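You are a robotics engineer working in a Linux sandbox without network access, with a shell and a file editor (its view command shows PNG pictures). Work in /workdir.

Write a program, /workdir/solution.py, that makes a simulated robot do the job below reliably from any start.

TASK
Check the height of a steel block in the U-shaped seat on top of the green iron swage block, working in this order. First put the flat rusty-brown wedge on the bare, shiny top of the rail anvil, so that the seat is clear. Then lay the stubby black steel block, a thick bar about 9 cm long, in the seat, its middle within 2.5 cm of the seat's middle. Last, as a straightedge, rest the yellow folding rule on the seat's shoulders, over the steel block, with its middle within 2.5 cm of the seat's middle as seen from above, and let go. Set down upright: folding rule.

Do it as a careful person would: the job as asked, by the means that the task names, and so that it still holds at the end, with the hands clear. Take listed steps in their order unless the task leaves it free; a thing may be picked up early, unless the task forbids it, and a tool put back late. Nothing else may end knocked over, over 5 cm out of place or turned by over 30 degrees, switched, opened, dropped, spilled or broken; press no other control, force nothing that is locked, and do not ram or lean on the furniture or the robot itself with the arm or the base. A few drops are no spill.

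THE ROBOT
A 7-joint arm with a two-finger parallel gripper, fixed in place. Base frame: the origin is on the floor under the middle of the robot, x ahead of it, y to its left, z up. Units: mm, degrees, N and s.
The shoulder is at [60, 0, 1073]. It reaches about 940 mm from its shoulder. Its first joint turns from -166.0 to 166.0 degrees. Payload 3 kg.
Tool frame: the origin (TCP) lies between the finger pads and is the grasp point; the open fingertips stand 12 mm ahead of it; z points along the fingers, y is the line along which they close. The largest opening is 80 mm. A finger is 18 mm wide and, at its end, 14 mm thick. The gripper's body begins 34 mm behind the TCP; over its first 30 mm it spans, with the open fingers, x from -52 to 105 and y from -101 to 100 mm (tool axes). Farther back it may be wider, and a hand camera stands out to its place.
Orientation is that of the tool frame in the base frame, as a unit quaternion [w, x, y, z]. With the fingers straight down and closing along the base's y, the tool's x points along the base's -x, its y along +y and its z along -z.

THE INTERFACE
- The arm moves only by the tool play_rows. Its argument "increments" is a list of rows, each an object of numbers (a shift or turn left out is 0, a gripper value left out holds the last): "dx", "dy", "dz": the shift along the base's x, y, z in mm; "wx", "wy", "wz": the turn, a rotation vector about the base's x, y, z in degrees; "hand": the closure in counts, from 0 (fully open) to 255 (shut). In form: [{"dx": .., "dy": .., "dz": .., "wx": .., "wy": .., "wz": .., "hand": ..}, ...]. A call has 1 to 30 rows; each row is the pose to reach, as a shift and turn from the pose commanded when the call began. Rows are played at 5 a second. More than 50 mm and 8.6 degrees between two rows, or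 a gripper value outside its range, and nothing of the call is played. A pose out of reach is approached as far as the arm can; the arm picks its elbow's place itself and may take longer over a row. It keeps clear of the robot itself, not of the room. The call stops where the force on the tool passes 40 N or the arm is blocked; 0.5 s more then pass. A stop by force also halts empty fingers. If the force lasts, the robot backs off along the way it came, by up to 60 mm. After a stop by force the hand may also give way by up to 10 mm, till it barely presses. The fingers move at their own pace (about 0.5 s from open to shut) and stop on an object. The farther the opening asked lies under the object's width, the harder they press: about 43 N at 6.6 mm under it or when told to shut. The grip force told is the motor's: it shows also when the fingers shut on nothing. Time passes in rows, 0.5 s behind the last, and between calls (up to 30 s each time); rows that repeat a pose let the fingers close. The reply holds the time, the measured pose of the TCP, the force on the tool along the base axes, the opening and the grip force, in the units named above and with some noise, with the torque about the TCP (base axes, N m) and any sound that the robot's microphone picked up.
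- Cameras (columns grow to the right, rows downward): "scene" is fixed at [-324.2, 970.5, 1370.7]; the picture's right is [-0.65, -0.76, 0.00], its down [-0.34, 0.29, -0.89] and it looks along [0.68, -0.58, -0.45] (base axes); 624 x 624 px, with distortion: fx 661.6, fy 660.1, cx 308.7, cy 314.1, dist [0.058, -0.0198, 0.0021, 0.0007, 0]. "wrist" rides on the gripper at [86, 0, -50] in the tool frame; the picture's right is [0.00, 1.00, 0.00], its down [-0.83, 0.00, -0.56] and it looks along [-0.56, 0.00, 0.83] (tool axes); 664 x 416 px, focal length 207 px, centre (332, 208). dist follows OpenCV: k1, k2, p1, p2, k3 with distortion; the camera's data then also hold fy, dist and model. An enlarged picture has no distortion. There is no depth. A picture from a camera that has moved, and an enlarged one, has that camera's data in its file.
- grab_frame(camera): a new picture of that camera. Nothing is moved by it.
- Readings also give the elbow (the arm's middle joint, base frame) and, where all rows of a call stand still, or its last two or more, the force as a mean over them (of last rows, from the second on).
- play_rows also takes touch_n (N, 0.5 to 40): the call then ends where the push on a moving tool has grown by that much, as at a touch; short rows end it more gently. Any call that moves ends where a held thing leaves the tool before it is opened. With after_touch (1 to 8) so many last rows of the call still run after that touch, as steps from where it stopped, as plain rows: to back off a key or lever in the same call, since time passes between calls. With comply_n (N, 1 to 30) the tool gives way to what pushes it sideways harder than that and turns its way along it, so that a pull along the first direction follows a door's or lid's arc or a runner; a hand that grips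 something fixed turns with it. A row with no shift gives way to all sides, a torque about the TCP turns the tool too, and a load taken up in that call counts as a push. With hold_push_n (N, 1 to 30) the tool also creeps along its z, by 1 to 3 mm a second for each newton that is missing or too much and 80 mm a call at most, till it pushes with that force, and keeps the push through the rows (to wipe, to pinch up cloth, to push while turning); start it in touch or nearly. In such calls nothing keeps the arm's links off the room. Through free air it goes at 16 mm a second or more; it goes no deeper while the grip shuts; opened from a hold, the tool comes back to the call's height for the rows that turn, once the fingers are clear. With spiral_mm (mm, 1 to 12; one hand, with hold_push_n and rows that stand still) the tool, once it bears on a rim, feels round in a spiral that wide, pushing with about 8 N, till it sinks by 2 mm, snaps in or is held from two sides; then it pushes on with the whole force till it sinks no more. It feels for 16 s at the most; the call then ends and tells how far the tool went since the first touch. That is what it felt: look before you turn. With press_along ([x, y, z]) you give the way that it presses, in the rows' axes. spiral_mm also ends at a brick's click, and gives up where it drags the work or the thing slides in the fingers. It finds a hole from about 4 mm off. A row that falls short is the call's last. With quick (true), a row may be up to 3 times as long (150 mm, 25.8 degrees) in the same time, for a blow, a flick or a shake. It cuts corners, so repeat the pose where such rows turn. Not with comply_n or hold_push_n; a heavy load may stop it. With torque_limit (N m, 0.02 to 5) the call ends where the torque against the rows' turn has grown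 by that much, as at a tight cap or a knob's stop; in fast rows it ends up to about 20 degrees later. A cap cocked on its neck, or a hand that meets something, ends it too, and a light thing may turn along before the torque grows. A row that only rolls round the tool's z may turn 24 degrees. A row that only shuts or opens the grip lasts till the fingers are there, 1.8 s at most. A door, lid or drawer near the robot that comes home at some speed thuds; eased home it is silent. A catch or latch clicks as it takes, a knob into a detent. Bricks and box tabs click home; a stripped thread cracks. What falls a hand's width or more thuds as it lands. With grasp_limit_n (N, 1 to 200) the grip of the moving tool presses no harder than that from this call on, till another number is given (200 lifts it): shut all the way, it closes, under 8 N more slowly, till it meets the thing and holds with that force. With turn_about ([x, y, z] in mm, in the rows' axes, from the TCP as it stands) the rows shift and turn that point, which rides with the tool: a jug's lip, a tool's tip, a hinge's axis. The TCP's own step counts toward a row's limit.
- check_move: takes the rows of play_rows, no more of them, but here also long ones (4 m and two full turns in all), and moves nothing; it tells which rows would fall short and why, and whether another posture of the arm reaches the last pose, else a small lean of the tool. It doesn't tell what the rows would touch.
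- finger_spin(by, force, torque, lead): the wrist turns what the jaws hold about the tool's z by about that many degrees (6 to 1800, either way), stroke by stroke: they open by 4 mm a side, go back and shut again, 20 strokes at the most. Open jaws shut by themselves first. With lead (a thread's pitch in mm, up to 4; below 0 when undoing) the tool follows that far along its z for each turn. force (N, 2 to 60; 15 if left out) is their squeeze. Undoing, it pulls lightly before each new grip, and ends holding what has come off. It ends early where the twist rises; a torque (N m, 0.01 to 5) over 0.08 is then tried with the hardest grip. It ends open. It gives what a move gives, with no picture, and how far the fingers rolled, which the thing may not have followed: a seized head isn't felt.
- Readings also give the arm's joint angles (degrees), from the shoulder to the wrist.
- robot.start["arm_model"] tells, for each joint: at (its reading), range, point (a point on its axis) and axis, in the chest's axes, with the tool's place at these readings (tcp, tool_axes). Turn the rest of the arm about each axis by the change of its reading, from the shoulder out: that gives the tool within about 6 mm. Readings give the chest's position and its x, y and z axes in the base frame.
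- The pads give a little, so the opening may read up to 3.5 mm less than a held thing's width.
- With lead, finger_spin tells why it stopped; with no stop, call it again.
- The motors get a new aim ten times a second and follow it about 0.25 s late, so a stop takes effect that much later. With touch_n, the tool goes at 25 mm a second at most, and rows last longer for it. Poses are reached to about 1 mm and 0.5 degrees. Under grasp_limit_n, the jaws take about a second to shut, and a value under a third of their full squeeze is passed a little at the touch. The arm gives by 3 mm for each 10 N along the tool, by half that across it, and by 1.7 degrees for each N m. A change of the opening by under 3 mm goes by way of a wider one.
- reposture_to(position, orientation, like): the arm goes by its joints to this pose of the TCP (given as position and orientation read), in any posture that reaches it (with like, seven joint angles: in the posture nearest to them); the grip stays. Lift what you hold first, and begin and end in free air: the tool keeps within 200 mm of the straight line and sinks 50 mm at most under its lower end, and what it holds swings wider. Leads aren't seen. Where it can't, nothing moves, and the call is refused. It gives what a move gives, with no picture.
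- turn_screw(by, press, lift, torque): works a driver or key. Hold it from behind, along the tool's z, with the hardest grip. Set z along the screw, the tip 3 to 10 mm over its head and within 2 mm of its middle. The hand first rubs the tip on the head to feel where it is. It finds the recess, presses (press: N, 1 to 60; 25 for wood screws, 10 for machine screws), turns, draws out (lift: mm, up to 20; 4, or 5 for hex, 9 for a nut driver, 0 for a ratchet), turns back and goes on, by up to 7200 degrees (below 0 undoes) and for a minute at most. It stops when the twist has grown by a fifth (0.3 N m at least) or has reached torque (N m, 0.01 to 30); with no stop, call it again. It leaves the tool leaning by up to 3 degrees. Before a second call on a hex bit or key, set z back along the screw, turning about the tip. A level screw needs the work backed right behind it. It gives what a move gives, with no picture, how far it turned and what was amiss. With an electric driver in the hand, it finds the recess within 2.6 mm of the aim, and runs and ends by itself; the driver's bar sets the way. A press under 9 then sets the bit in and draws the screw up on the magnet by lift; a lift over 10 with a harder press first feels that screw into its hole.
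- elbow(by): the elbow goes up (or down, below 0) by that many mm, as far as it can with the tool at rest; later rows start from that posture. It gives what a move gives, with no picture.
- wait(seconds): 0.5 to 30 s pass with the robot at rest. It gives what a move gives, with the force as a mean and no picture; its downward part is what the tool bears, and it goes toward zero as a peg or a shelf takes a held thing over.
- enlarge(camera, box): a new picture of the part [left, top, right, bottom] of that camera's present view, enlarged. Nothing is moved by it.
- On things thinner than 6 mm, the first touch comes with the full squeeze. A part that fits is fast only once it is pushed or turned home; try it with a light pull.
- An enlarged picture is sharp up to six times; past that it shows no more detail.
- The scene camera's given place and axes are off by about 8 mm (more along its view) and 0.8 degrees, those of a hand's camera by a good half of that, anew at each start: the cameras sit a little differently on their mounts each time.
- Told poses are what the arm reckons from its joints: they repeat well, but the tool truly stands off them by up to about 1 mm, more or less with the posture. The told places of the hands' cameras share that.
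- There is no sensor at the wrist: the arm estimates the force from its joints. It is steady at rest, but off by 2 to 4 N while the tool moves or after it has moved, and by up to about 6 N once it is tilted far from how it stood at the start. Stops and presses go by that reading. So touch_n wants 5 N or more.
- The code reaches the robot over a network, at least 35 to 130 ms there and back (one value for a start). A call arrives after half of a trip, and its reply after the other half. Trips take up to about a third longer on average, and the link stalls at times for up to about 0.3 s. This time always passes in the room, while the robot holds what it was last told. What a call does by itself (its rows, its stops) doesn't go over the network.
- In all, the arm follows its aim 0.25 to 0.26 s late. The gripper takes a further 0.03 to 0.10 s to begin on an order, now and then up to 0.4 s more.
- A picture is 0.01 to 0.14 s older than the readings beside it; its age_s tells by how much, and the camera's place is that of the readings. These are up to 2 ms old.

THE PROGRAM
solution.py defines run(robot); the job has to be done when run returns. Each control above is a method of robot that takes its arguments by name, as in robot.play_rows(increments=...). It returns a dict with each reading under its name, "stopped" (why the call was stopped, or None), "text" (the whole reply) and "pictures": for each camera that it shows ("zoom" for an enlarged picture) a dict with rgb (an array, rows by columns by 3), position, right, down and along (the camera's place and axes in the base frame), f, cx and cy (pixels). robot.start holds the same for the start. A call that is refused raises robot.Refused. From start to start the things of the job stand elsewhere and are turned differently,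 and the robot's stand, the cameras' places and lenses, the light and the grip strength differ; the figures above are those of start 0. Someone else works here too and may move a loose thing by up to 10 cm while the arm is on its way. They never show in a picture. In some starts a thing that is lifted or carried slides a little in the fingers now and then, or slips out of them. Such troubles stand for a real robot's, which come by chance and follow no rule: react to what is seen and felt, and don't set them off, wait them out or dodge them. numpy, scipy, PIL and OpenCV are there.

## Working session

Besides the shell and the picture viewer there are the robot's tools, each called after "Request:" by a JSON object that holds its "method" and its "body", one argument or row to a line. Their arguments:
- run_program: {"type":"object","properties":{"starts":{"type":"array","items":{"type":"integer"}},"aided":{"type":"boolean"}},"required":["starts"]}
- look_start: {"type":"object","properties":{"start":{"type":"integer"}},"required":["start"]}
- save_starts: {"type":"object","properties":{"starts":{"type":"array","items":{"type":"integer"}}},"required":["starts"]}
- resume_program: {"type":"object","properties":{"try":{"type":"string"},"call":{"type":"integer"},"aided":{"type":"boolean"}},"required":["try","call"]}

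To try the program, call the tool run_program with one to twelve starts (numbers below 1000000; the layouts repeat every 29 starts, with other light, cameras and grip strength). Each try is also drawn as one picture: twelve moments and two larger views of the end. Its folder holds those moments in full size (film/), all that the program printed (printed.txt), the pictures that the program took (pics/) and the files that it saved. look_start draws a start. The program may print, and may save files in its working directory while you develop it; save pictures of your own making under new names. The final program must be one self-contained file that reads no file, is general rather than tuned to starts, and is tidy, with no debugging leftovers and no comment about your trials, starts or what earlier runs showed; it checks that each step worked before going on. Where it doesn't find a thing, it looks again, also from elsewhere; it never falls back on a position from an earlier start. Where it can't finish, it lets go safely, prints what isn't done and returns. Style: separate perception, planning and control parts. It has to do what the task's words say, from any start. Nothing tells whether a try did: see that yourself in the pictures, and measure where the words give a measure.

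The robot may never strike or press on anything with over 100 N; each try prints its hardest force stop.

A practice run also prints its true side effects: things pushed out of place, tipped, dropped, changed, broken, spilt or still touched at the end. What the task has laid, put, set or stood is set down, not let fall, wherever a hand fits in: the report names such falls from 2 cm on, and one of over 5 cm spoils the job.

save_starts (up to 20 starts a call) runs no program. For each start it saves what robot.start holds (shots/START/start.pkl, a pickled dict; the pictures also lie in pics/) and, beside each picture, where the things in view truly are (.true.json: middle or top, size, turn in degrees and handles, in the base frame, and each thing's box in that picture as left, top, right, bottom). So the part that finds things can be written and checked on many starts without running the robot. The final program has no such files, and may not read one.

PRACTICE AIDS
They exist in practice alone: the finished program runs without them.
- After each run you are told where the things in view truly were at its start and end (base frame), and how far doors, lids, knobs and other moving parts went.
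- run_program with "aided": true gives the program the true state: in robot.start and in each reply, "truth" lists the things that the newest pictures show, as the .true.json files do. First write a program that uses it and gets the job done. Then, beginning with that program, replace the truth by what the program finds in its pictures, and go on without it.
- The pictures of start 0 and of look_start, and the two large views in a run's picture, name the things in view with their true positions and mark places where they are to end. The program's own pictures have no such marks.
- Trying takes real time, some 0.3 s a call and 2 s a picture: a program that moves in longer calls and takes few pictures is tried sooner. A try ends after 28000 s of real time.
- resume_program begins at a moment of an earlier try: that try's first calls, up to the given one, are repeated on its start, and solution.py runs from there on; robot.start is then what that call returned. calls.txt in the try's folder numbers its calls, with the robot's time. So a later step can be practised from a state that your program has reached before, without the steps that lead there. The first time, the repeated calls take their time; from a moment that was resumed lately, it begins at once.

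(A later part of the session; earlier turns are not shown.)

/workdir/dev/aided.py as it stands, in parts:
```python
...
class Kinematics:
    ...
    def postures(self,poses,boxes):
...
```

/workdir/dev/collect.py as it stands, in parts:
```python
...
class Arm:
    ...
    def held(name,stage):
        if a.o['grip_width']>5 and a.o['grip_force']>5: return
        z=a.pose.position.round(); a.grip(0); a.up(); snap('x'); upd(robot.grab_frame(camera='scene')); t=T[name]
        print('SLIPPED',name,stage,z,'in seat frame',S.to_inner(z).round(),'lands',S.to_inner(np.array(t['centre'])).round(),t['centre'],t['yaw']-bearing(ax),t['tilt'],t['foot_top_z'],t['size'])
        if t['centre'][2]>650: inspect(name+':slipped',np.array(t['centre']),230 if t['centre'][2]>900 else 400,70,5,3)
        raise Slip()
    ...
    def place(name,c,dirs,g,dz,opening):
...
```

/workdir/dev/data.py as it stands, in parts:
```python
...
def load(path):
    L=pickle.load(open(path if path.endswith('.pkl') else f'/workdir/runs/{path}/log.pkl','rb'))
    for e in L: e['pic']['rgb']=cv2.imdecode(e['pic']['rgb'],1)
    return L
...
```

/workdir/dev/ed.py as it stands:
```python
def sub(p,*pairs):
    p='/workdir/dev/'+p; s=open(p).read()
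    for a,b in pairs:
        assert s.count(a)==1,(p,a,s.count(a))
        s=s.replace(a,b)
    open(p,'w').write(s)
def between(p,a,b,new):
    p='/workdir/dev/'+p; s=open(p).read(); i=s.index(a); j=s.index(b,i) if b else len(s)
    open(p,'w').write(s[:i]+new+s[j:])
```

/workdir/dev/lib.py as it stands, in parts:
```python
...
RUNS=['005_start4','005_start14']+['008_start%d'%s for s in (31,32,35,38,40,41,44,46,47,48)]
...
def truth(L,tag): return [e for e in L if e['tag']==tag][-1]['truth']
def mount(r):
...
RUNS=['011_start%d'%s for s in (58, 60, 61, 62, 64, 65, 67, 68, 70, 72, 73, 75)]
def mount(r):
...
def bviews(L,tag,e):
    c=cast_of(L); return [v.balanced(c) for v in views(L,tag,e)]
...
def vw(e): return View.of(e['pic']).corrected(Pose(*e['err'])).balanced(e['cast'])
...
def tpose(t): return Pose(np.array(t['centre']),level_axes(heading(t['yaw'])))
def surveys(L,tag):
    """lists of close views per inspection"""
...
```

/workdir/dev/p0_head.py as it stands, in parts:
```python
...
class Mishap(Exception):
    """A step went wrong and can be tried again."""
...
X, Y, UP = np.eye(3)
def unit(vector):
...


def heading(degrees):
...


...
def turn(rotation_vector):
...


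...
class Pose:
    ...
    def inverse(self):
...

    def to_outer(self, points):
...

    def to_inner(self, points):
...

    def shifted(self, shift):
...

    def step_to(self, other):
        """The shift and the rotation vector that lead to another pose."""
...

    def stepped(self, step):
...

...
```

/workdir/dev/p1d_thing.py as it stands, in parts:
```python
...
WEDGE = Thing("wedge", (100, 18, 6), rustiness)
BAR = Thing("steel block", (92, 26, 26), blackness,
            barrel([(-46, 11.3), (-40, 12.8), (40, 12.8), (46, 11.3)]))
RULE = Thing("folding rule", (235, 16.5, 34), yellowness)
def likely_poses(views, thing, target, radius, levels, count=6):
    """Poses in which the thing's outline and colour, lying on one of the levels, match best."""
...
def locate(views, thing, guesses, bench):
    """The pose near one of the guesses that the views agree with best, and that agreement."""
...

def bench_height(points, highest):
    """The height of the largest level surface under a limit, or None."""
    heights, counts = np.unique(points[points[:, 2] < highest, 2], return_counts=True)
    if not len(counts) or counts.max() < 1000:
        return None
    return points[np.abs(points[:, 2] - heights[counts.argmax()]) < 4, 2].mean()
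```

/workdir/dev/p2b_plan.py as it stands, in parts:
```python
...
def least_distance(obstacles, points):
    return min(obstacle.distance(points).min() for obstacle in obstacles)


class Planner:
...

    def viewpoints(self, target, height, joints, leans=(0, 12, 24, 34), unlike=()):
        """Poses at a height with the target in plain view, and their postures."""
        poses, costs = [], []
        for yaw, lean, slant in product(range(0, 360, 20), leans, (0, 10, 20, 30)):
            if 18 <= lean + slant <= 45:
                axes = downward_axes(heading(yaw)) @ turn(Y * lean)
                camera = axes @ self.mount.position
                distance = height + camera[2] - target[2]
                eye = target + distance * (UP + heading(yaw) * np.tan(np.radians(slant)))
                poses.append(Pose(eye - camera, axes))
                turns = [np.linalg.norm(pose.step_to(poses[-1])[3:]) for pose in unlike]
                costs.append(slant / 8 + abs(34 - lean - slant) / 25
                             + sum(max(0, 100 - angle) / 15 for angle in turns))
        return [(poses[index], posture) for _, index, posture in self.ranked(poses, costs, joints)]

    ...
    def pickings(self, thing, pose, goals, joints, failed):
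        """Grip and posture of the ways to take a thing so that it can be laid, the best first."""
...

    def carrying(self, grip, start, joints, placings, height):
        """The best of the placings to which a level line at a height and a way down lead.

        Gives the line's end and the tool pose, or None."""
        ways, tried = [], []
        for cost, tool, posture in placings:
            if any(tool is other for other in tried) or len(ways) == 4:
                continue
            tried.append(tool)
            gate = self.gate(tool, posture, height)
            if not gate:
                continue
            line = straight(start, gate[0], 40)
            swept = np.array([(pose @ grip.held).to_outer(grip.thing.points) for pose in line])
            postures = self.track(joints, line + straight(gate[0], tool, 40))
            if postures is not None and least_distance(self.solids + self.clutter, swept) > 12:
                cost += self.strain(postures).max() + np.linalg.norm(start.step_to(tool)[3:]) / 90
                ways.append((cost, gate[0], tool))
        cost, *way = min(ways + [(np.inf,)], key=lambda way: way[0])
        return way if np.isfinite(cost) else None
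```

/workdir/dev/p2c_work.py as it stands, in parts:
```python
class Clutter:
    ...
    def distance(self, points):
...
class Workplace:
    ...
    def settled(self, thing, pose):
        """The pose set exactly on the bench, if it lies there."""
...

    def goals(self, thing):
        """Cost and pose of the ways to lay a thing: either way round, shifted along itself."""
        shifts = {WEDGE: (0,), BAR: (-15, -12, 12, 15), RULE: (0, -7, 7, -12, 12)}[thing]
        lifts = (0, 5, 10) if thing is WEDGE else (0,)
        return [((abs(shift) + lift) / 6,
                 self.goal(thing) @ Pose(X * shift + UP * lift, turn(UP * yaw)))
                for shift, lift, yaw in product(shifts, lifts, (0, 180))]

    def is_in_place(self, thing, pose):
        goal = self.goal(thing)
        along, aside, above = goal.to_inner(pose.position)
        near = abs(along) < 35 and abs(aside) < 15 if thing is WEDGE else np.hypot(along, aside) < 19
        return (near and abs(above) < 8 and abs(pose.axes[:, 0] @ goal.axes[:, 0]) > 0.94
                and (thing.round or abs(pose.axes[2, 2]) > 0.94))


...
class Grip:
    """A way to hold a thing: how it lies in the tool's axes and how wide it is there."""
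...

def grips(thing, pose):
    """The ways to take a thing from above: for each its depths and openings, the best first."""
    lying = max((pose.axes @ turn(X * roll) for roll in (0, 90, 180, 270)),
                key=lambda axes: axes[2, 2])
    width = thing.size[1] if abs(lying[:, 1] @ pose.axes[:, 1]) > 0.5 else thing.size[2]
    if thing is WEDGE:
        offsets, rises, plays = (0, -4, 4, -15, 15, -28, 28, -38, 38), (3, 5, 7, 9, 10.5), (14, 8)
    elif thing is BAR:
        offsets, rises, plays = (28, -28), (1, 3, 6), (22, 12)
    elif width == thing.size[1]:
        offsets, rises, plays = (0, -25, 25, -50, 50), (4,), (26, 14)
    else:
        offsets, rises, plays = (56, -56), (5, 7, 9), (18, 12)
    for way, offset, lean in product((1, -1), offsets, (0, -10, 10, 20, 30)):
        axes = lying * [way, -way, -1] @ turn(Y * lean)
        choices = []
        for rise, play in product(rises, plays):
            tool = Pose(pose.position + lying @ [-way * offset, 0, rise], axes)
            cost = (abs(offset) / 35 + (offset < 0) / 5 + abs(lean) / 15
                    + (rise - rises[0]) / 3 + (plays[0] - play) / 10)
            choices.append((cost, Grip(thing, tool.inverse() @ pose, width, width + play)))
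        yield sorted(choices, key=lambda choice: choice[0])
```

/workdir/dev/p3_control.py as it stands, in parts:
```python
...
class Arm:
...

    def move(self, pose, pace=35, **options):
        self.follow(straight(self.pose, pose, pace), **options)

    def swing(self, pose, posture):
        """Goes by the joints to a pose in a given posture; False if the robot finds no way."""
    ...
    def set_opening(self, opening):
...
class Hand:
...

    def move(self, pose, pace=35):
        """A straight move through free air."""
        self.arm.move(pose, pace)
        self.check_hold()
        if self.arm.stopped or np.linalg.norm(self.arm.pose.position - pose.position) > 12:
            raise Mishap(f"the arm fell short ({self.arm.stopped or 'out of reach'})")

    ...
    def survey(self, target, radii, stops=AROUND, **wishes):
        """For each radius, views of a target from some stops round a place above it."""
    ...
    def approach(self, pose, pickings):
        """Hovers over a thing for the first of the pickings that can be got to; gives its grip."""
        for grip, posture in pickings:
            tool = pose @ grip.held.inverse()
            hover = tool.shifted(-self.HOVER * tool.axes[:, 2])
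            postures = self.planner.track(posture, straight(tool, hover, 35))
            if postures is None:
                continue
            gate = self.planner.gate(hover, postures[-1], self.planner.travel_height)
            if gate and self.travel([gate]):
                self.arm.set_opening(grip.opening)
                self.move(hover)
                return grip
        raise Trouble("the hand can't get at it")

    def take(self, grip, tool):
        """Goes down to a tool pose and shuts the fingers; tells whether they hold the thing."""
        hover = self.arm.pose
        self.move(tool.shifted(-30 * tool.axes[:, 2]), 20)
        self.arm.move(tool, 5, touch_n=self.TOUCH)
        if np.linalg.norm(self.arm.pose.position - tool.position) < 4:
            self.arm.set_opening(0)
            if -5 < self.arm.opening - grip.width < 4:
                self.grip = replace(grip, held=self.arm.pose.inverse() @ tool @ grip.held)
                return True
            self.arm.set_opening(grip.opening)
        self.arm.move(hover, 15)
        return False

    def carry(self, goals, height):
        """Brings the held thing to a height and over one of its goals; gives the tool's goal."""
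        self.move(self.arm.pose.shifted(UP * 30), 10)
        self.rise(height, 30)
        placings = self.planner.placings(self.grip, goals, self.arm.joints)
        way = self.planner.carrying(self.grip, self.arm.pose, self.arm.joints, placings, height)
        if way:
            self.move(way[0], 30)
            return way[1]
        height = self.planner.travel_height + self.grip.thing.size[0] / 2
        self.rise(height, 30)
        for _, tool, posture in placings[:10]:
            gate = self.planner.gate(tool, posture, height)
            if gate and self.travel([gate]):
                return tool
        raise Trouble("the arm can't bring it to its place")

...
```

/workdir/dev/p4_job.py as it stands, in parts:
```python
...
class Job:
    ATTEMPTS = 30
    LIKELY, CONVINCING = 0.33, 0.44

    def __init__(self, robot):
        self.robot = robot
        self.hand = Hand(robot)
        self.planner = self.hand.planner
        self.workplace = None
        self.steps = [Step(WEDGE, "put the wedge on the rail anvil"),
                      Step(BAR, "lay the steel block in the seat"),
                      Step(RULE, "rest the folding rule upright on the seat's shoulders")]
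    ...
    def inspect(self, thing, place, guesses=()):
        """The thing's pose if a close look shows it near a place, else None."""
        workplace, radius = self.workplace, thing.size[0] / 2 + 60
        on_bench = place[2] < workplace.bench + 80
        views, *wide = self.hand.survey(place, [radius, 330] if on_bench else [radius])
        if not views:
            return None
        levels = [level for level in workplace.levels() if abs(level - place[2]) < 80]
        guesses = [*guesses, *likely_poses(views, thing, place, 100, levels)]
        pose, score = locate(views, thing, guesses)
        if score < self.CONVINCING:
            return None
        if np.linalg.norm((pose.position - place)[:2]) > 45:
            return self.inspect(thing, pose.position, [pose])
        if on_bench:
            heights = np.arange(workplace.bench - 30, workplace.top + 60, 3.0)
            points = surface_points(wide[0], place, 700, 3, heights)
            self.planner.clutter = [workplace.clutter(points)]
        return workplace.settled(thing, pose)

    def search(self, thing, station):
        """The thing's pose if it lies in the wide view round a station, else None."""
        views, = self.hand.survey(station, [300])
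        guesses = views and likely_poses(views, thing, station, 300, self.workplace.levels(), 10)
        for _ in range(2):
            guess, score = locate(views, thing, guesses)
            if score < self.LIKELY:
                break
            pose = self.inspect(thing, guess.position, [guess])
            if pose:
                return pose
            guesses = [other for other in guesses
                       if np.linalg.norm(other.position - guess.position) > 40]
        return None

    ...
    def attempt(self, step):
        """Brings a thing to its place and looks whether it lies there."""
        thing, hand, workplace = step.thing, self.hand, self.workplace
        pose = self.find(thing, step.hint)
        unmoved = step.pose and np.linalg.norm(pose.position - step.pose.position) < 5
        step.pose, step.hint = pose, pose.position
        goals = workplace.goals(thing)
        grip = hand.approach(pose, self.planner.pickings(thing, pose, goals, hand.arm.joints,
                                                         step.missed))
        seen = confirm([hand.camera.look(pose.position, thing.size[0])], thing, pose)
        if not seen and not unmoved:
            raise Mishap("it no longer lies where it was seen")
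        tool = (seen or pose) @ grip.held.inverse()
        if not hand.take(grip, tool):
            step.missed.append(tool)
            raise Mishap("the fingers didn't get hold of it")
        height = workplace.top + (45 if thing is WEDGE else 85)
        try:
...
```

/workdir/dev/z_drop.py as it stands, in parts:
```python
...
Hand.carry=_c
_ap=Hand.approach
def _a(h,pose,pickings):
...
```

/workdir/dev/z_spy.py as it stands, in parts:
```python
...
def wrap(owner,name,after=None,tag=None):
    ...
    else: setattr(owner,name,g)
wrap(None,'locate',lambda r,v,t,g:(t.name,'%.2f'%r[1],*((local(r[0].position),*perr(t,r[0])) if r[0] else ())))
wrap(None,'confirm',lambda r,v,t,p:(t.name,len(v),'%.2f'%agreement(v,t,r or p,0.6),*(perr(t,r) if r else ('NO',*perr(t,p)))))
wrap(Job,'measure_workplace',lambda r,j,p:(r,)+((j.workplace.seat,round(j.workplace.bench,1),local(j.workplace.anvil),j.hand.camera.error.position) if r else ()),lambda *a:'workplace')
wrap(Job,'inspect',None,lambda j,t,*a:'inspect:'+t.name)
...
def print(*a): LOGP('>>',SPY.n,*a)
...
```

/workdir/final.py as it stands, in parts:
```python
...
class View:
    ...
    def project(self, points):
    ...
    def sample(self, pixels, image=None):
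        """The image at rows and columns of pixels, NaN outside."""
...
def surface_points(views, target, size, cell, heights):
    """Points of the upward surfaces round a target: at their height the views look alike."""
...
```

```bash
cd /workdir; python3 - <<'E'
exec(open('/workdir/dev/ed.py').read())
sub('p1d_thing.py',('def bench_height(','''def print_contrast(view, pose):
    """How strongly the rule's narrow face on the side of its z axis is patterned along it."""
    along, across = np.meshgrid(np.arange(-100, 100, 0.5), np.arange(-5, 5.1, 0.5))
    face = pose.to_outer(np.dstack([along, across, np.full_like(along, RULE.size[2] / 2)]))
    light = np.log(view.sample(view.project(face))[..., :2].mean(-1) + 10)
    detail = np.abs(ndimage.gaussian_filter(light, (3, 2)) - ndimage.gaussian_filter(light, (3, 8)))
    return np.median(np.nan_to_num(detail).mean(0))


def scale_outward(views, pose):
    """The rule's pose with its z axis through the face that bears the scale."""
    over = Pose(np.zeros(3), turn(X * 180))
    if pose.to_inner(np.mean([view.eye.position for view in views], axis=0))[2] < 0:
        pose = pose @ over
    return pose if max(print_contrast(view, pose) for view in views) > 0.015 else pose @ over


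def bench_height('''))
sub('p2b_plan.py',('''    def viewpoints(self, target, height, joints, leans=(0, 12, 24, 34), unlike=()):
        """Poses at a height with the target in plain view, and their postures."""
        poses, costs = [], []
        for yaw, lean, slant in product(range(0, 360, 20), leans, (0, 10, 20, 30)):
''','''    def viewpoints(self, target, height, joints, leans=(0, 12, 24, 34), unlike=(), across=None):
        """Poses at a height with the target in plain view, and their postures.

        They may be asked to be turned unlike other poses, or to look across from a side."""
        poses, costs = [], []
        slants = (0, 10, 20, 30) if across is None else (35, 45)
        for yaw, lean, slant in product(range(0, 360, 20), leans, slants):
'''),
('''                costs.append(slant / 8 + abs(34 - lean - slant) / 25
                             + sum(max(0, 100 - angle) / 15 for angle in turns))
''','''                sight = target + np.outer((150, 200, 250), (eye - target) / distance)
                costs.append(slant / 8 + abs(34 - lean - slant) / 25
                             + sum(max(0, 100 - angle) / 15 for angle in turns)
                             + max(0, 150 - least_distance(self.clutter, sight)) / 25
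                             - (0 if across is None else 20 * abs(heading(yaw) @ across)))
'''),
("    return min(obstacle.distance(points).min() for obstacle in obstacles)","    return min((obstacle.distance(points).min() for obstacle in obstacles), default=np.inf)"),
('''    def carrying(''','''    def way_out(self, thing, pose):
        """The shift along itself that draws a thing away from what is tall and may overhang it."""
        def cost(shift):
            room = least_distance(self.clutter, pose.shifted(shift).to_outer(thing.points))
            return max(0, 40 - room) + np.linalg.norm(shift) / 10

        return min(np.outer(np.arange(-120, 121, 10), unit(pose.axes[:, 0] * [1, 1, 0])), key=cost)

    def carrying('''))
sub('p3_control.py',('''        self.move(self.arm.pose.shifted(UP * 30), 10)
        self.rise(height, 30)
        placings''','''        shift = self.planner.way_out(self.grip.thing, self.arm.pose @ self.grip.held)
        if shift.any():
            self.move(self.arm.pose.shifted(UP * 4))
            self.move(self.arm.pose.shifted(shift), 10)
        self.move(self.arm.pose.shifted(UP * 30), 10)
        self.rise(height, 30)
        placings'''),
('''    def move(self, pose, pace=35):
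        """A straight move through free air."""
        self.arm.move(pose, pace)
''','''    def move(self, pose, pace=35, **options):
        """A straight move through free air."""
        self.arm.move(pose, pace, **options)
'''),
('''                self.arm.set_opening(grip.opening)
                self.move(hover)
                return grip
''','''                self.arm.set_opening(grip.opening)
                step = hover.step_to(self.arm.pose)
                self.move(hover.stepped(step * min(1, 180 / max(step[2], 1))))
                return grip, hover
'''),
('''        """Hovers over a thing for the first of the pickings that can be got to; gives its grip."""''','''        """Goes above a thing for the first picking in reach; gives its grip and hovering pose."""'''),
('''    def take(self, grip, tool):''','''    def feel_to(self, pose):
        """A slow move that ends at a touch; tells whether it got there."""
        self.arm.move(pose, 8, touch_n=self.TOUCH)
        return np.linalg.norm(self.arm.pose.position - pose.position) < 4

    def take(self, grip, tool):'''),
('''        self.move(tool.shifted(-30 * tool.axes[:, 2]), 20)
        self.arm.move(tool, 5, touch_n=self.TOUCH)
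        if np.linalg.norm(self.arm.pose.position - tool.position) < 4:
''','''        if self.feel_to(tool.shifted(-30 * tool.axes[:, 2])) and self.feel_to(tool):
'''))
sub('p4_job.py',
('''    LIKELY, CONVINCING = 0.33, 0.44
''','''    CONVINCING = {WEDGE: 0.44, BAR: 0.44, RULE: 0.3}
'''),
('''        levels = [level for level in workplace.levels() if abs(level - place[2]) < 80]
        guesses = [*guesses, *likely_poses(views, thing, place, 100, levels)]
        pose, score = locate(views, thing, guesses)
        if score < self.CONVINCING:
            return None
        if np.linalg.norm((pose.position - place)[:2]) > 45:
            return self.inspect(thing, pose.position, [pose])
        if on_bench:
            heights = np.arange(workplace.bench - 30, workplace.top + 60, 3.0)
            points = surface_points(wide[0], place, 700, 3, heights)
            self.planner.clutter = [workplace.clutter(points)]
        return workplace.settled(thing, pose)
''','''        if on_bench:
            heights = np.arange(workplace.bench - 30, workplace.top + 60, 3.0)
            clutter = workplace.clutter(surface_points(wide[0], place, 700, 3, heights))
            self.planner.clutter = [clutter, *self.planner.clutter[:2]]
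        levels = [level for level in workplace.levels() if abs(level - place[2]) < 80]
        poses = [*guesses, *likely_poses(views, thing, place, 100, levels)]
        pose, score = locate(views, thing, poses, workplace.bench)
        if score < self.CONVINCING[thing]:
            return None
        if not guesses and np.linalg.norm((pose.position - place)[:2]) > 60:
            closer = self.inspect(thing, pose.position, [pose])
            if closer:
                return closer
        pose = workplace.settled(thing, pose)
        if thing is RULE and abs(pose.axes[2, 2]) < 0.7:
            views = self.hand.survey(pose.position, [125], across=pose.axes[:, 2])[0] or views
        return scale_outward(views, pose) if thing is RULE else pose
'''),
('''            guess, score = locate(views, thing, guesses)
            if score < self.LIKELY:''','''            guess, score = locate(views, thing, guesses, self.workplace.bench)
            if score < 0.7 * self.CONVINCING[thing]:'''),
('''        grip = hand.approach(pose, self.planner.pickings(thing, pose, goals, hand.arm.joints,
                                                         step.missed))
        seen =''','''        pickings = self.planner.pickings(thing, pose, goals, hand.arm.joints, step.missed)
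        grip, hover = hand.approach(pose, pickings)
        if not hand.feel_to(hover):
            step.missed.append(pose @ grip.held.inverse())
            raise Mishap("something is in the hand's way")
        seen ='''))
sub('p2c_work.py',("and (thing.round or abs(pose.axes[2, 2]) > 0.94))","and (thing.round or pose.axes[2, 2] > 0.94))"))
between('p2c_work.py','def grips(',None,'''def grips(thing, pose):
    """The ways to take a thing: for each its depths and openings, the best first.

    It is taken from above, but a rule that stands on its head on the block from the side."""
    rolls = [pose.axes @ turn(X * roll) for roll in (0, 90, 180, 270)]
    frames = [max(rolls, key=lambda axes: axes[2, 2])]
    if thing is RULE and pose.axes[2, 2] < -0.7:
        frames += rolls[1::2]
    for frame in frames:
        width = thing.size[1] if abs(frame[:, 1] @ pose.axes[:, 1]) > 0.5 else thing.size[2]
        if thing is WEDGE:
            offsets, rises, plays = (0, -4, 4, -15, 15, -28, 28, -38, 38), (3, 5, 7, 9, 10.5), (14, 8)
        elif thing is BAR:
            offsets, rises, plays = (28, -28), (1, 3, 6), (22, 12)
        elif width == thing.size[1]:
            offsets, rises, plays = (0, -25, 25, -50, 50), (4,), (26, 14)
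        else:
            offsets, rises, plays = (56, -56), (5, 7, 9), (18, 12)
        for way, offset, lean in product((1, -1), offsets, (0, -10, 10, 20, 30)):
            axes = frame * [way, -way, -1] @ turn(Y * lean)
            choices = []
            for rise, play in product(rises, plays):
                tool = Pose(pose.position + frame @ [-way * offset, 0, rise], axes)
                cost = (abs(offset) / 35 + (offset < 0) / 5 + abs(lean) / 15
                        + (rise - rises[0]) / 3 + (plays[0] - play) / 10)
                choices.append((cost, Grip(thing, tool.inverse() @ pose, width, width + play)))
            yield sorted(choices, key=lambda choice: choice[0])


''')
sub('z_spy.py',("lambda r,v,t,g:(t.name","lambda r,v,t,*g:(t.name"),("wrap(Job,'measure_w","wrap(None,'scale_outward',lambda r,v,p:(r.axes[:,2].round(1),[round(1000*print_contrast(w,p if p.to_inner(w.eye.position)[2]>0 else p@Pose(np.zeros(3),turn(X*180)))) for w in v]))\nwrap(Job,'measure_w"))
between('z_drop.py','_ap=Hand',None,'')
E
cat > /tmp/a.py <<'E'
exec(open('/workdir/dev/lib.py').read())
for r in ['013_start87','013_start89','013_start96','012_start4','012_start32']:
  L=load(r)
  for g in surveys(L,'inspect:folding rule'):
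    t=g[-1]['truth']['folding rule']
    if t['tilt']!=90: print(r,t['tilt'],[round(1000*print_contrast(vw(e),tpose(t))) for e in g])
for r in RUNS:
    L=load(r); print(r,[round(1000*print_contrast(v,tpose(truth(L,'rule')['folding rule']))) for v in bviews(L,'rule',mount(r))])
E
python3 /tmp/a.py; dev/build.sh dev/z_spy.py dev/z_drop.py
```

```text
013_start87 0 [24, 26, 28, 25]
013_start87 0 [31, 33, 28, 22]
013_start89 0 [37, 36, 36, 36]
013_start89 0 [36, 37, 34, 34]
013_start89 0 [38, 37, 33, 33]
013_start89 0 [37, 37, 33, 34]
013_start89 2 [41, 40, 38, 42]
013_start96 0 [34, 36, 32, 33]
013_start96 0 [33, 35, 34, 32]
013_start96 178 [3, 3, 3, 3]
012_start4 0 [46, 44, 40, 43]
012_start4 0 [44, 45, 44, 40]
012_start4 2 [44, 43, 41, 47]
012_start32 0 [35, 32, 32, 27]
012_start32 2 [42, 40, 39, 41]
012_start32 2 [40, 36, 34, 41]
011_start58 [40, 36, 31, 38]
011_start60 [29, 30, 29, 30]
011_start61 [36, 38, 35, 36]
011_start62 [28, 30, 30, 25]
011_start64 [34, 33, 37, 33]
011_start65 [35, 37, 32, 35]
011_start67 [40, 36, 32, 40]
011_start68 [38, 38, 35, 38]
011_start70 [33, 31, 29, 32]
011_start72 [39, 38, 36, 36]
011_start73 [34, 33, 30, 33]
011_start75 [37, 37, 38, 35]
1479 final.py
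```

```bash
cd /workdir; python3 - <<'E'
exec(open('/workdir/dev/ed.py').read())
sub('p1d_thing.py',("> 0.015 else","> 0.012 else"))
between('p2c_work.py','    def goals(','    def is_in_place','''    def goals(self, thing, pose):
        """Cost and pose of the ways to lay a thing: either way round, shifted along itself.

        A rule on its head can be turned over only on the block, so it is first brought there."""
        shifts = {WEDGE: (0,), BAR: (-15, -12, 12, 15), RULE: (0, -7, 7, -12, 12)}[thing]
        lifts = (0, 5, 10) if thing is WEDGE else (0,)
        over = thing is RULE and pose.axes[2, 2] < -0.7 and pose.position[2] < self.top
        goal = self.goal(thing) @ Pose(np.zeros(3), turn(X * 180 * over))
        return [((abs(shift) + lift) / 6, goal @ Pose(X * shift + UP * lift, turn(UP * yaw)))
                for shift, lift, yaw in product(shifts, lifts, (0, 180))]

''')
sub('p4_job.py',("workplace.goals(thing)","workplace.goals(thing, pose)"))
sub('p2c_work.py',("and (thing.round or pose.axes[2, 2] > 0.94))","and (thing.round or (abs(pose.axes[2, 2]) if thing is WEDGE else pose.axes[2, 2]) > 0.94))"))
sub('z_drop.py',("sign*30","sign*38"))
open('/workdir/dev/z_drop.py','a').write('''
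_so=scale_outward
def scale_outward(v,p):
    r=_so(v,p)
    if abs(r.axes[2,2])<0.5 and SPY.start['position'][1]<0: r=r@Pose(np.zeros(3),turn(X*180))
    return r
''')
E
dev/build.sh dev/z_spy.py dev/z_drop.py; python3 - <<'E'
import pickle
for s in range(20): print(s,pickle.load(open(f'/workdir/shots/{s}/start.pkl','rb'))['position'],end='; ')
E
```

```text
1482 final.py
0 [422.8, 246.6, 1243.1]; 1 [400.1, 92.0, 1183.6]; 2 [464.3, 36.2, 1239.2]; 3 [363.9, -222.1, 1209.9]; 4 [227.9, 402.9, 1219.0]; 5 [410.3, 146.0, 1208.1]; 6 [49.1, 521.9, 1216.3]; 7 [251.4, 460.0, 1198.5]; 8 [537.7, 155.0, 1245.5]; 9 [237.7, -461.3, 1173.6]; 10 [243.8, -356.9, 1256.4]; 11 [354.1, 131.7, 1181.6]; 12 [418.6, 245.4, 1244.5]; 13 [463.5, 58.4, 1275.0]; 14 [333.5, -219.9, 1216.3]; 15 [470.7, 23.2, 1173.4]; 16 [540.8, -116.1, 1228.3]; 17 [296.5, 337.4, 1271.8]; 18 [333.3, 192.0, 1182.4]; 19 [368.0, 344.4, 1219.3]; 
```

Request:
{"method": "run_program", "body": {
  "starts": [87,90,96,99,101],
  "aided": true
}}

```text
start 87: the program ran to its end; ended at 316 s after 213 calls; force stops 0; side effects: none; picture: runs/014_start87/film.png
truly, at the start (base frame, mm): rusty wedge middle [240.0, 516.0, 1019.0], turned 135.0 degrees; anvil face top [235.0, 735.0, 845.0], turned 92.0 degrees; stubby steel bar middle [477.0, 542.0, 718.0], turned 135.0 degrees; swage groove top [241.0, 515.0, 985.0], turned 92.0 degrees; folding rule middle [721.0, 297.0, 722.0], turned 135.0 degrees; swage block middle [241.0, 494.0, 931.0], turned 92.0 degrees
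truly, at the end (base frame, mm): rusty wedge middle [233.0, 733.0, 849.0], turned -88.0 degrees; anvil face top [235.0, 735.0, 845.0], turned 92.0 degrees; stubby steel bar middle [252.0, 516.0, 997.0], turned -178.0 degrees; swage groove top [241.0, 515.0, 985.0], turned 92.0 degrees; folding rule middle [240.0, 505.0, 1032.0], turned -88.0 degrees; swage block middle [241.0, 494.0, 930.0], turned 92.0 degrees
truly, parts that move: chain link turns from 0 (shut) to 80 (open) degrees: -5 at the start, -5 to -5 on the way, -5 at the end; chain link turns from 0 (shut) to 80 (open) degrees: 2 at the start, 2 to 2 on the way, 2 at the end; chain link turns from 0 (shut) to 80 (open) degrees: 2.5 at the start, 2.5 to 2.5 on the way, 2.5 at the end; chain link turns from 0 (shut) to 80 (open) degrees: 1.7 at the start, 1.7 to 1.7 on the way, 1.7 at the end; chain link turns from 0 (shut) to 80 (open) degrees: 2 at the start, 2 to 2 on the way, 2 at the end; chain link turns from 0 (shut) to 80 (open) degrees: -0.8 at the start, -0.8 to -0.8 on the way, -0.8 at the end; chain link turns from 0 (shut) to 80 (open) degrees: -1 at the start, -1 to -1 on the way, -1 at the end; chain link turns from 0 (shut) to 80 (open) degrees: -3.7 at the start, -3.7 to -3.7 on the way, -3.7 at the end

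start 90: the program ran to its end; ended at 290 s after 204 calls; force stops 0; side effects: none; picture: runs/014_start90/film.png
truly, at the start (base frame, mm): rusty wedge middle [410.0, -346.0, 1019.0], turned 45.0 degrees; anvil face top [629.0, -341.0, 845.0], turned 2.0 degrees; stubby steel bar middle [436.0, -583.0, 718.0], turned 45.0 degrees; swage groove top [409.0, -347.0, 985.0], turned 2.0 degrees; folding rule middle [191.0, -827.0, 722.0], turned 45.0 degrees; swage block middle [388.0, -347.0, 931.0], turned 2.0 degrees
truly, at the end (base frame, mm): rusty wedge middle [626.0, -339.0, 849.0], turned 2.0 degrees; anvil face top [629.0, -341.0, 845.0], turned 2.0 degrees; stubby steel bar middle [410.0, -359.0, 997.0], turned 92.0 degrees; swage groove top [409.0, -347.0, 985.0], turned 2.0 degrees; folding rule middle [404.0, -345.0, 1032.0], turned 1.0 degrees; swage block middle [388.0, -347.0, 930.0], turned 2.0 degrees
truly, parts that move: chain link turns from 0 (shut) to 80 (open) degrees: 2 at the start, 0 to 2 on the way, 2 at the end; chain link turns from 0 (shut) to 80 (open) degrees: -5 at the start, -5 to -5 on the way, -5 at the end; chain link turns from 0 (shut) to 80 (open) degrees: 2 at the start, 2 to 2 on the way, 2 at the end; chain link turns from 0 (shut) to 80 (open) degrees: 2.5 at the start, 2.5 to 2.5 on the way, 2.5 at the end; chain link turns from 0 (shut) to 80 (open) degrees: -0.8 at the start, -0.8 to -0.8 on the way, -0.8 at the end; chain link turns from 0 (shut) to 80 (open) degrees: 1.7 at the start, 1.7 to 1.7 on the way, 1.7 at the end; chain link turns from 0 (shut) to 80 (open) degrees: 2 at the start, 2 to 2 on the way, 2 at the end; chain link turns from 0 (shut) to 80 (open) degrees: -1 at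 the start, -1 to -1 on the way, -1 at the end

start 96: the program ran to its end; ended at 340 s after 241 calls; force stops 0; side effects: none; picture: runs/014_start96/film.png
truly, at the start (base frame, mm): rusty wedge middle [480.0, -205.0, 1019.0], turned 45.0 degrees; anvil face top [700.0, -199.0, 845.0], turned 2.0 degrees; stubby steel bar middle [506.0, -441.0, 718.0], turned 45.0 degrees; swage groove top [480.0, -205.0, 985.0], turned 2.0 degrees; folding rule middle [262.0, -686.0, 722.0], turned 45.0 degrees; swage block middle [459.0, -206.0, 931.0], turned 2.0 degrees
truly, at the end (base frame, mm): rusty wedge middle [697.0, -198.0, 849.0], turned -178.0 degrees; anvil face top [700.0, -199.0, 845.0], turned 2.0 degrees; stubby steel bar middle [481.0, -218.0, 997.0], turned 92.0 degrees; folding rule middle [477.0, -205.0, 1032.0], turned -178.0 degrees; swage block middle [459.0, -206.0, 930.0], turned 2.0 degrees
truly, parts that move: chain link turns from 0 (shut) to 80 (open) degrees: 2 at the start, 0 to 2 on the way, 2 at the end; chain link turns from 0 (shut) to 80 (open) degrees: 2 at the start, 2 to 2 on the way, 2 at the end; chain link turns from 0 (shut) to 80 (open) degrees: -1 at the start, -1 to -1 on the way, -1 at the end; chain link turns from 0 (shut) to 80 (open) degrees: -6.9 at the start, -6.9 to -6.9 on the way, -6.9 at the end; chain link turns from 0 (shut) to 80 (open) degrees: 5.3 at the start, 5.3 to 5.3 on the way, 5.3 at the end; chain link turns from 0 (shut) to 80 (open) degrees: 0 at the start, 0 to 0 on the way, 0 at the end; chain link turns from 0 (shut) to 80 (open) degrees: -3.7 at the start, -3.7 to -3.7 on the way, -3.7 at the end; chain link turns from 0 (shut) to 80 (open) degrees: -5 at the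 start, -5 to -5 on the way, -5 at the end

start 99: the program ran to its end; ended at 216 s after 166 calls; force stops 1, the hardest at 40 N; side effects: none; picture: runs/014_start99/film.png
truly, at the start (base frame, mm): rusty wedge middle [485.0, 45.0, 1019.0], turned 90.0 degrees; anvil face top [636.0, 204.0, 845.0], turned 47.0 degrees; stubby steel bar middle [670.0, -104.0, 718.0], turned 90.0 degrees; swage groove top [485.0, 44.0, 985.0], turned 47.0 degrees; folding rule middle [670.0, -450.0, 722.0], turned 90.0 degrees; swage block middle [470.0, 29.0, 931.0], turned 47.0 degrees
truly, at the end (base frame, mm): rusty wedge middle [485.0, 45.0, 1019.0], turned 90.0 degrees; anvil face top [636.0, 204.0, 845.0], turned 47.0 degrees; stubby steel bar middle [670.0, -104.0, 718.0], turned 90.0 degrees; swage groove top [485.0, 44.0, 985.0], turned 47.0 degrees; folding rule middle [670.0, -450.0, 722.0], turned 90.0 degrees; swage block middle [470.0, 29.0, 931.0], turned 47.0 degrees
truly, parts that move: chain link turns from 0 (shut) to 80 (open) degrees: 0 at the start, 0 to 0 on the way, 0 at the end; chain link turns from 0 (shut) to 80 (open) degrees: -3.7 at the start, -3.7 to -3.7 on the way, -3.7 at the end; chain link turns from 0 (shut) to 80 (open) degrees: 2 at the start, 0 to 2 on the way, 0 at the end; chain link turns from 0 (shut) to 80 (open) degrees: 2 at the start, 2 to 2 on the way, 2 at the end; chain link turns from 0 (shut) to 80 (open) degrees: -1 at the start, -1 to -1 on the way, -1 at the end; chain link turns from 0 (shut) to 80 (open) degrees: 5.3 at the start, 5.3 to 5.3 on the way, 5.3 at the end; chain link turns from 0 (shut) to 80 (open) degrees: -6.9 at the start, -6.9 to -6.9 on the way, -6.9 at the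 end; chain link turns from 0 (shut) to 80 (open) degrees: 1.7 at the start, 1.7 to 1.7 on the way, 1.7 at the end

start 101: the program ran to its end; ended at 193 s after 151 calls; force stops 0; side effects: none; picture: runs/014_start101/film.png
truly, at the start (base frame, mm): rusty wedge middle [585.0, 195.0, 1019.0], turned 90.0 degrees; anvil face top [736.0, 354.0, 845.0], turned 47.0 degrees; stubby steel bar middle [770.0, 46.0, 718.0], turned 90.0 degrees; swage groove top [584.0, 195.0, 985.0], turned 47.0 degrees; folding rule middle [770.0, -300.0, 722.0], turned 90.0 degrees; swage block middle [570.0, 179.0, 931.0], turned 47.0 degrees
truly, at the end (base frame, mm): rusty wedge middle [732.0, 353.0, 849.0], turned -132.0 degrees; anvil face top [736.0, 354.0, 845.0], turned 47.0 degrees; stubby steel bar middle [865.0, -23.0, 718.0], turned 74.0 degrees; swage groove top [584.0, 195.0, 985.0], turned 47.0 degrees; folding rule middle [770.0, -300.0, 722.0], turned 90.0 degrees; swage block middle [570.0, 179.0, 931.0], turned 47.0 degrees
truly, parts that move: chain link turns from 0 (shut) to 80 (open) degrees: 2 at the start, 2 to 2 on the way, 2 at the end; chain link turns from 0 (shut) to 80 (open) degrees: -6.9 at the start, -6.9 to -6.9 on the way, -6.9 at the end; chain link turns from 0 (shut) to 80 (open) degrees: 5.3 at the start, 5.3 to 5.3 on the way, 5.3 at the end; chain link turns from 0 (shut) to 80 (open) degrees: -1 at the start, -1 to -1 on the way, -1 at the end; chain link turns from 0 (shut) to 80 (open) degrees: 1.7 at the start, 1.7 to 1.7 on the way, 1.7 at the end; chain link turns from 0 (shut) to 80 (open) degrees: 0 at the start, 0 to 0 on the way, 0 at the end; chain link turns from 0 (shut) to 80 (open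) degrees: -3.7 at the start, -3.7 to -3.7 on the way, -3.7 at the end; chain link turns from 0 (shut) to 80 (open) degrees: 2.5 at the start, 2.5 to 2.5 on the way, 2.5 at the end
```

```bash
cd /workdir; for s in 99 101; do echo == $s; cut -c1-190 runs/014_start$s/log.txt | head -40; done; for s in 87 90 96; do echo == $s; grep -A99 "take True folding" runs/014_start$s/log.txt | grep -v "confirm wedge\|confirm steel" | cut -c1-190; done
```

```text
== 99
10 47 54 measure_workplace True [484.6  44.4 983.8] 705.7 [ 219.    0. -139.] [-1.1  1.9  3.2]
57 57 65 locate wedge 0.58 [ 1.  0. 35.] err [ 0.2 -0.   0.  -0.2 -0.  -0. ] tilt 2
62 62 74 confirm wedge 1 0.59 err [ 0.2  0.3  0.  -0.2 -0.  -0. ] tilt 2
  stop 65 pick:wedge row 1: the force on the tool  [-28. -25.  42.]
62 65 79 take True wedge held [38.3  0.1  7.2] lean 0 open 32.0 w 21.4 0.0 q [  0 -18   1 145   0  53  91] room [46.]
65 67 86 carry [ 257.   -0. -124.] q [ 13  18   9  97  -3  66 -24] slide [218.8  -1.  -33.8] tilt 2
  stop 69 set row 19: the force on the tool [ 257.   -0. -126.]
81 81 108 locate wedge 0.20 [ 183.  -40. -141.] err [ 106.1 -153.5 -175.7  -44.9   -0.    -0. ] tilt 2
90 90 118 locate wedge 0.22 [ 258.   63. -273.] err [ 231.1 -130.  -307.9  -49.5    0.     0. ] tilt 2
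99 99 131 locate wedge 0.27 [-169.   35. -275.] err [-100.6  141.5 -310.3    3.3   -0.     0. ] tilt 2
108 108 142 locate wedge 0.27 [  41.  -60. -270.] err [ -11.6  -71.4 -305.   -43.2   -0.     0. ] tilt 2
117 117 152 locate wedge 0.37 [ 303.   18. -272.] err [ 233.8 -193.  -306.8   62.7   -0.    -0. ] tilt 2
130 130 163 locate wedge 0.33 [ 265.  -64. -264.] err [ 149.6 -227.2 -298.8  -42.1   -0.     0. ] tilt 2
130 130 163 locate wedge 0.28 [ 302.  -25. -269.] err [ 203.2 -224.1 -304.4   31.9   -0.    -0. ] tilt 2
139 139 176 locate wedge 0.27 [ 276.  -62. -276.] err [ 158.9 -233.1 -311.1  -34.8   -0.    -0. ] tilt 2
148 148 189 locate wedge 0.26 [-166.   22. -277.] err [-106.5  129.7 -312.1   32.2   -0.     0. ] tilt 2
157 157 201 locate wedge 0.15 [  74.  240. -144.] err [ 217.2  125.  -179.    -0.1    0.     0. ] tilt 2
166 166 216 locate wedge 0.09 [ -57. -627. -147.] err [-470.  -419.9 -181.8    1.6    0.    -0. ] tilt 2
>> 166 Stopped: the wedge wasn't found.
>> 166 Not done: put the wedge on the rail anvil; lay the steel block in the seat; rest the folding rule upright on the seat's shoulders.
END rusty  [ 1.  0. 35.] 43 2 stubby [  18. -237. -266.] 43 0 foldin [-235. -473. -262.] 43 0
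== 101
10 48 51 measure_workplace True [584.5 193.8 984.7] 706.7 [ 217.   -0. -140.] [ 1.7 -2.6 -0.8]
58 58 62 locate wedge 0.55 [ 1.  0. 35.] err [-0.3  0.3  1.  -0.6 -0.   0. ] tilt 2
63 63 72 confirm wedge 1 0.44 err [-0.3 -0.4  1.   0.2 -0.   0. ] tilt 2
  stop 65 pick:wedge row 6: the force on the tool  [-2. -3. 41.]
63 66 78 take True wedge held [-3.8  1.2  6.2] lean 0 open 32.0 w 16.3 23.0 q [ 18   5   2 119   0  56 -70] room [46.]
66 68 85 carry [ 220.    1. -121.] q [  18   46   19   52  -14   83 -194] slide [ 0.5 -1.8 -0.8] tilt 3
  stop 70 set row 20: the force on the tool [ 221.    1. -127.]
82 82 106 locate wedge 0.56 [ 217.    0. -133.] err [0.4 0.4 3.1 0.6 0.  0. ] tilt 0
95 95 118 locate steel block 0.67 [  18. -236. -265.] err [ 0.1  0.3  1.8 -0.   0.  -0. ] tilt 0
100 100 134 confirm steel block 1 0.49 err [ 0.1 -0.1  1.5 -0.3  0.  -0. ] tilt 0
100 103 140 take True steel block held [-27.9   0.6   0.8] lean 0 open 48.0 w 24.6 22.0 q [-20  63  27  80 -35  45 -70] room [55.]
  stop 105 carry row 14: the held thing left t [  -2. -255.  116.] heard: thud
>> 105 The steel block: it slipped out of the fingers.
116 116 158 confirm wedge 4 0.56 err [0.4 0.2 3.1 0.7 0.  0. ] tilt 0
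129 129 168 locate steel block 0.15 [  67. -131. -270.] err [131.7 181.9  -3.6 -31.6  -0.   -0. ] tilt 135
138 138 179 locate steel block 0.63 [  33. -354. -265.] err [ 0.1 -1.3  1.7 -1.4  0.   0. ] tilt 135
151 151 192 locate steel block 0.63 [  32. -353. -264.] err [-0.2 -0.4  2.8 -0.   0.   0. ] tilt 135
>> 151 Stopped: the hand can't get at it.
>> 151 Not done: lay the steel block in the seat; rest the folding rule upright on the seat's shoulders.
END rusty  [ 217.    1. -136.] 1 0 stubby [  32. -353. -267.] 27 135 foldin [-235. -472. -263.] 43 0
== 87
137 140 205 take True folding rule held [ 0.4 -0.1  4.7] lean 0 open 42.5 w 16.8 24.2 q [25 60 -1 77  1 43 69] room [66.]
>> 144 The folding rule: it slipped out of the fingers.
177 177 246 locate folding rule 0.62 [-209. -501. -276.] err [-0.2  0.1 -3.9  0.1 -0.  90. ] tilt 90
186 186 259 scale_outward [0.7 0.7 0. ] [4, 4, 4, 5]
191 191 274 confirm folding rule 1 0.32 err [-0.2  0.   0.6  0.1  0.  90. ] tilt 90
191 194 280 take True folding rule held [-55.8  -0.3   4.6] lean 0 open 52.0 w 33.9 24.0 q [30 65  0 68  1 46 75] room [126.]
194 199 294 carry [-66.  -5.  47.] q [ 18  27  32 104  50 118 -42] slide [ 0.2 -0.1 -0. ] tilt 0
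  stop 201 set row 19: the force on the tool [-66.  -4.  44.]
213 213 315 locate folding rule 0.70 [-10.   1.  45.] err [ 0.4 -0.3 -1.2 -0.2  0.  -0. ] tilt 2
213 213 315 scale_outward [-0. -0.  1.] [36, 35, 38, 40]
>> 213 Done.
END rusty  [ 219.    0. -137.] 0 0 stubby [  1. -12.  11.] 90 1 foldin [-9.  1. 46.] 0 2
== 90
137 140 196 take True folding rule held [46.  -0.2 20. ] lean 19 open 42.5 w 16.7 30.8 q [ -75   76   -1   49  -22   46 -106] room [89.]
>> 144 The folding rule: it slipped out of the fingers.
177 177 236 locate folding rule 0.58 [-223. -484. -262.] err [ 0.9  1.2 -0.8 -0.5  0.  -0. ] tilt 0
177 177 236 scale_outward [-0.  0.  1.] [32, 31, 28, 30]
182 182 253 confirm folding rule 1 0.66 err [ 0.9  0.7 -1.7 -0.6  0.  -0. ] tilt 0
182 185 259 take True folding rule held [40.9 -0.6 29. ] lean 29 open 42.5 w 16.7 31.4 q [-73  80  -2  44 -34  46 -95] room [105.]
185 190 271 carry [47.  1. 52.] q [-43  10  10 100 -19  95 -32] slide [-1.   0.9  1.8] tilt 0
  stop 192 set row 18: the force on the tool [47.  1. 52.]
204 204 290 locate folding rule 0.62 [-4.  1. 47.] err [ 1.1 -0.7 -1.7  0.2  0.  -0. ] tilt 2
204 204 290 scale_outward [-0.  0.  1.] [36, 34, 37, 34]
>> 204 Done.
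END rusty  [ 217.   -0. -135.] 0 0 stubby [  1. -13.  13.] 90 0 foldin [-5.  2. 48.] 179 2
== 96
174 177 247 take True folding rule held [0.4 0.6 4.2] lean 0 open 42.5 w 16.8 29.8 q [-72  58  -2  81   2  41  60] room [67.]
>> 181 The folding rule: it slipped out of the fingers.
214 214 286 locate folding rule 0.63 [-243. -462. -264.] err [ 0.8  0.2 -0.6 -0.4 -0.   0. ] tilt 0
214 214 286 scale_outward [ 0. -0.  1.] [35, 36, 37, 34]
219 219 301 confirm folding rule 1 0.49 err [ 0.8 -1.   2.1 -0.3 -0.   0. ] tilt 0
219 222 307 take True folding rule held [-0.4 -0.2  3.2] lean 0 open 42.5 w 16.8 27.8 q [-72  56  -2  84   3  40  60] room [68.]
222 227 321 carry [-3.  0. 50.] q [-44 -16  17 131   5  65 -32] slide [-0.2  0.4 -2.3] tilt 0
  stop 229 set row 18: the force on the tool [-3.  0. 53.]
241 241 339 locate folding rule 0.60 [-2.  0. 46.] err [ 0.3  0.2 -0.1 -0.2  0.  -0.1] tilt 2
241 241 339 scale_outward [-0.  0.  1.] [38, 39, 38, 41]
>> 241 Done.
END rusty  [ 218.   -1. -137.] 180 0 stubby [  1. -13.  11.] 90 1 foldin [-2.  0. 46.] 180 2
```

View /workdir/runs/014_start99/film.png

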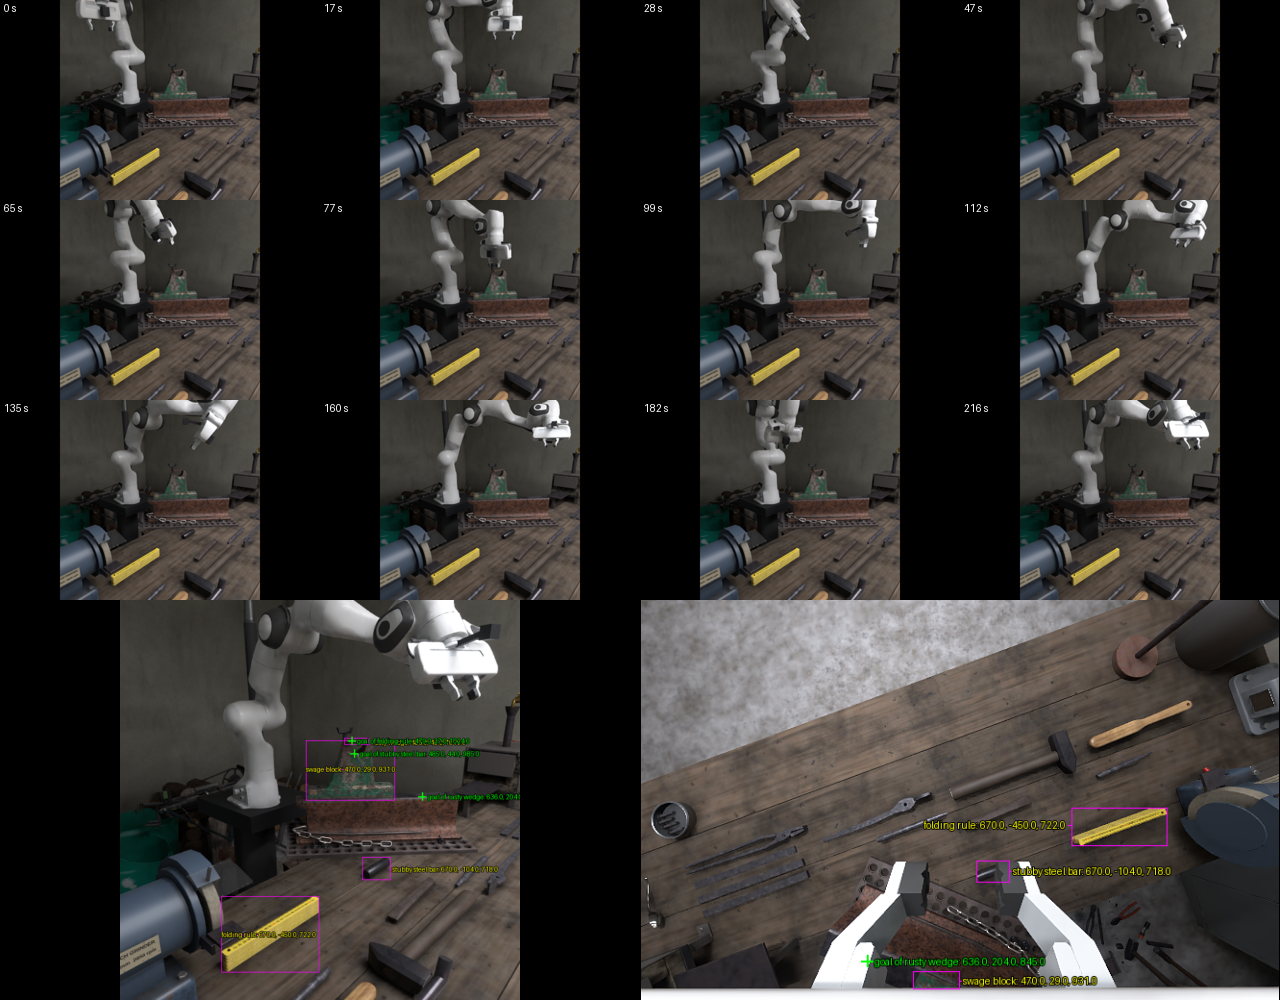

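```bash
cd /workdir; sed -n 100,106p runs/014_start101/calls.txt; cp solution.py /tmp/keep.py; cat > solution.py <<'E'
import numpy as np
def run(robot):
    def show(o):
        t=o.get('truth',[]); t=t['things'] if isinstance(t,dict) else t
        b=[x for x in t if x['name']=='stubby steel bar']
        print(o['time_s'],o['position'],o['grip_width'],o['grip_force'],o['force'],o['moment'],(np.array(b[0]['centre'])-o['position']).round(1) if b else None,b and b[0]['tilt'],(o.get('stopped') or '')[:50])
    show(robot.start)
    for k in range(3): show(robot.play_rows(increments=[{'dz':10},{'dz':20}]))
    for k in range(6):
        o=robot.play_rows(increments=[{'dx':-8,'dz':30},{'dx':-16,'dz':60}]); show(o)
        if o['stopped']: break
E
```

```text
100 134.8 s enlarge
101 137.4 s play_rows
102 139.6 s play_rows
103 140.9 s play_rows
104 142.7 s play_rows
105 146.4 s play_rows
106 147.8 s play_rows
```

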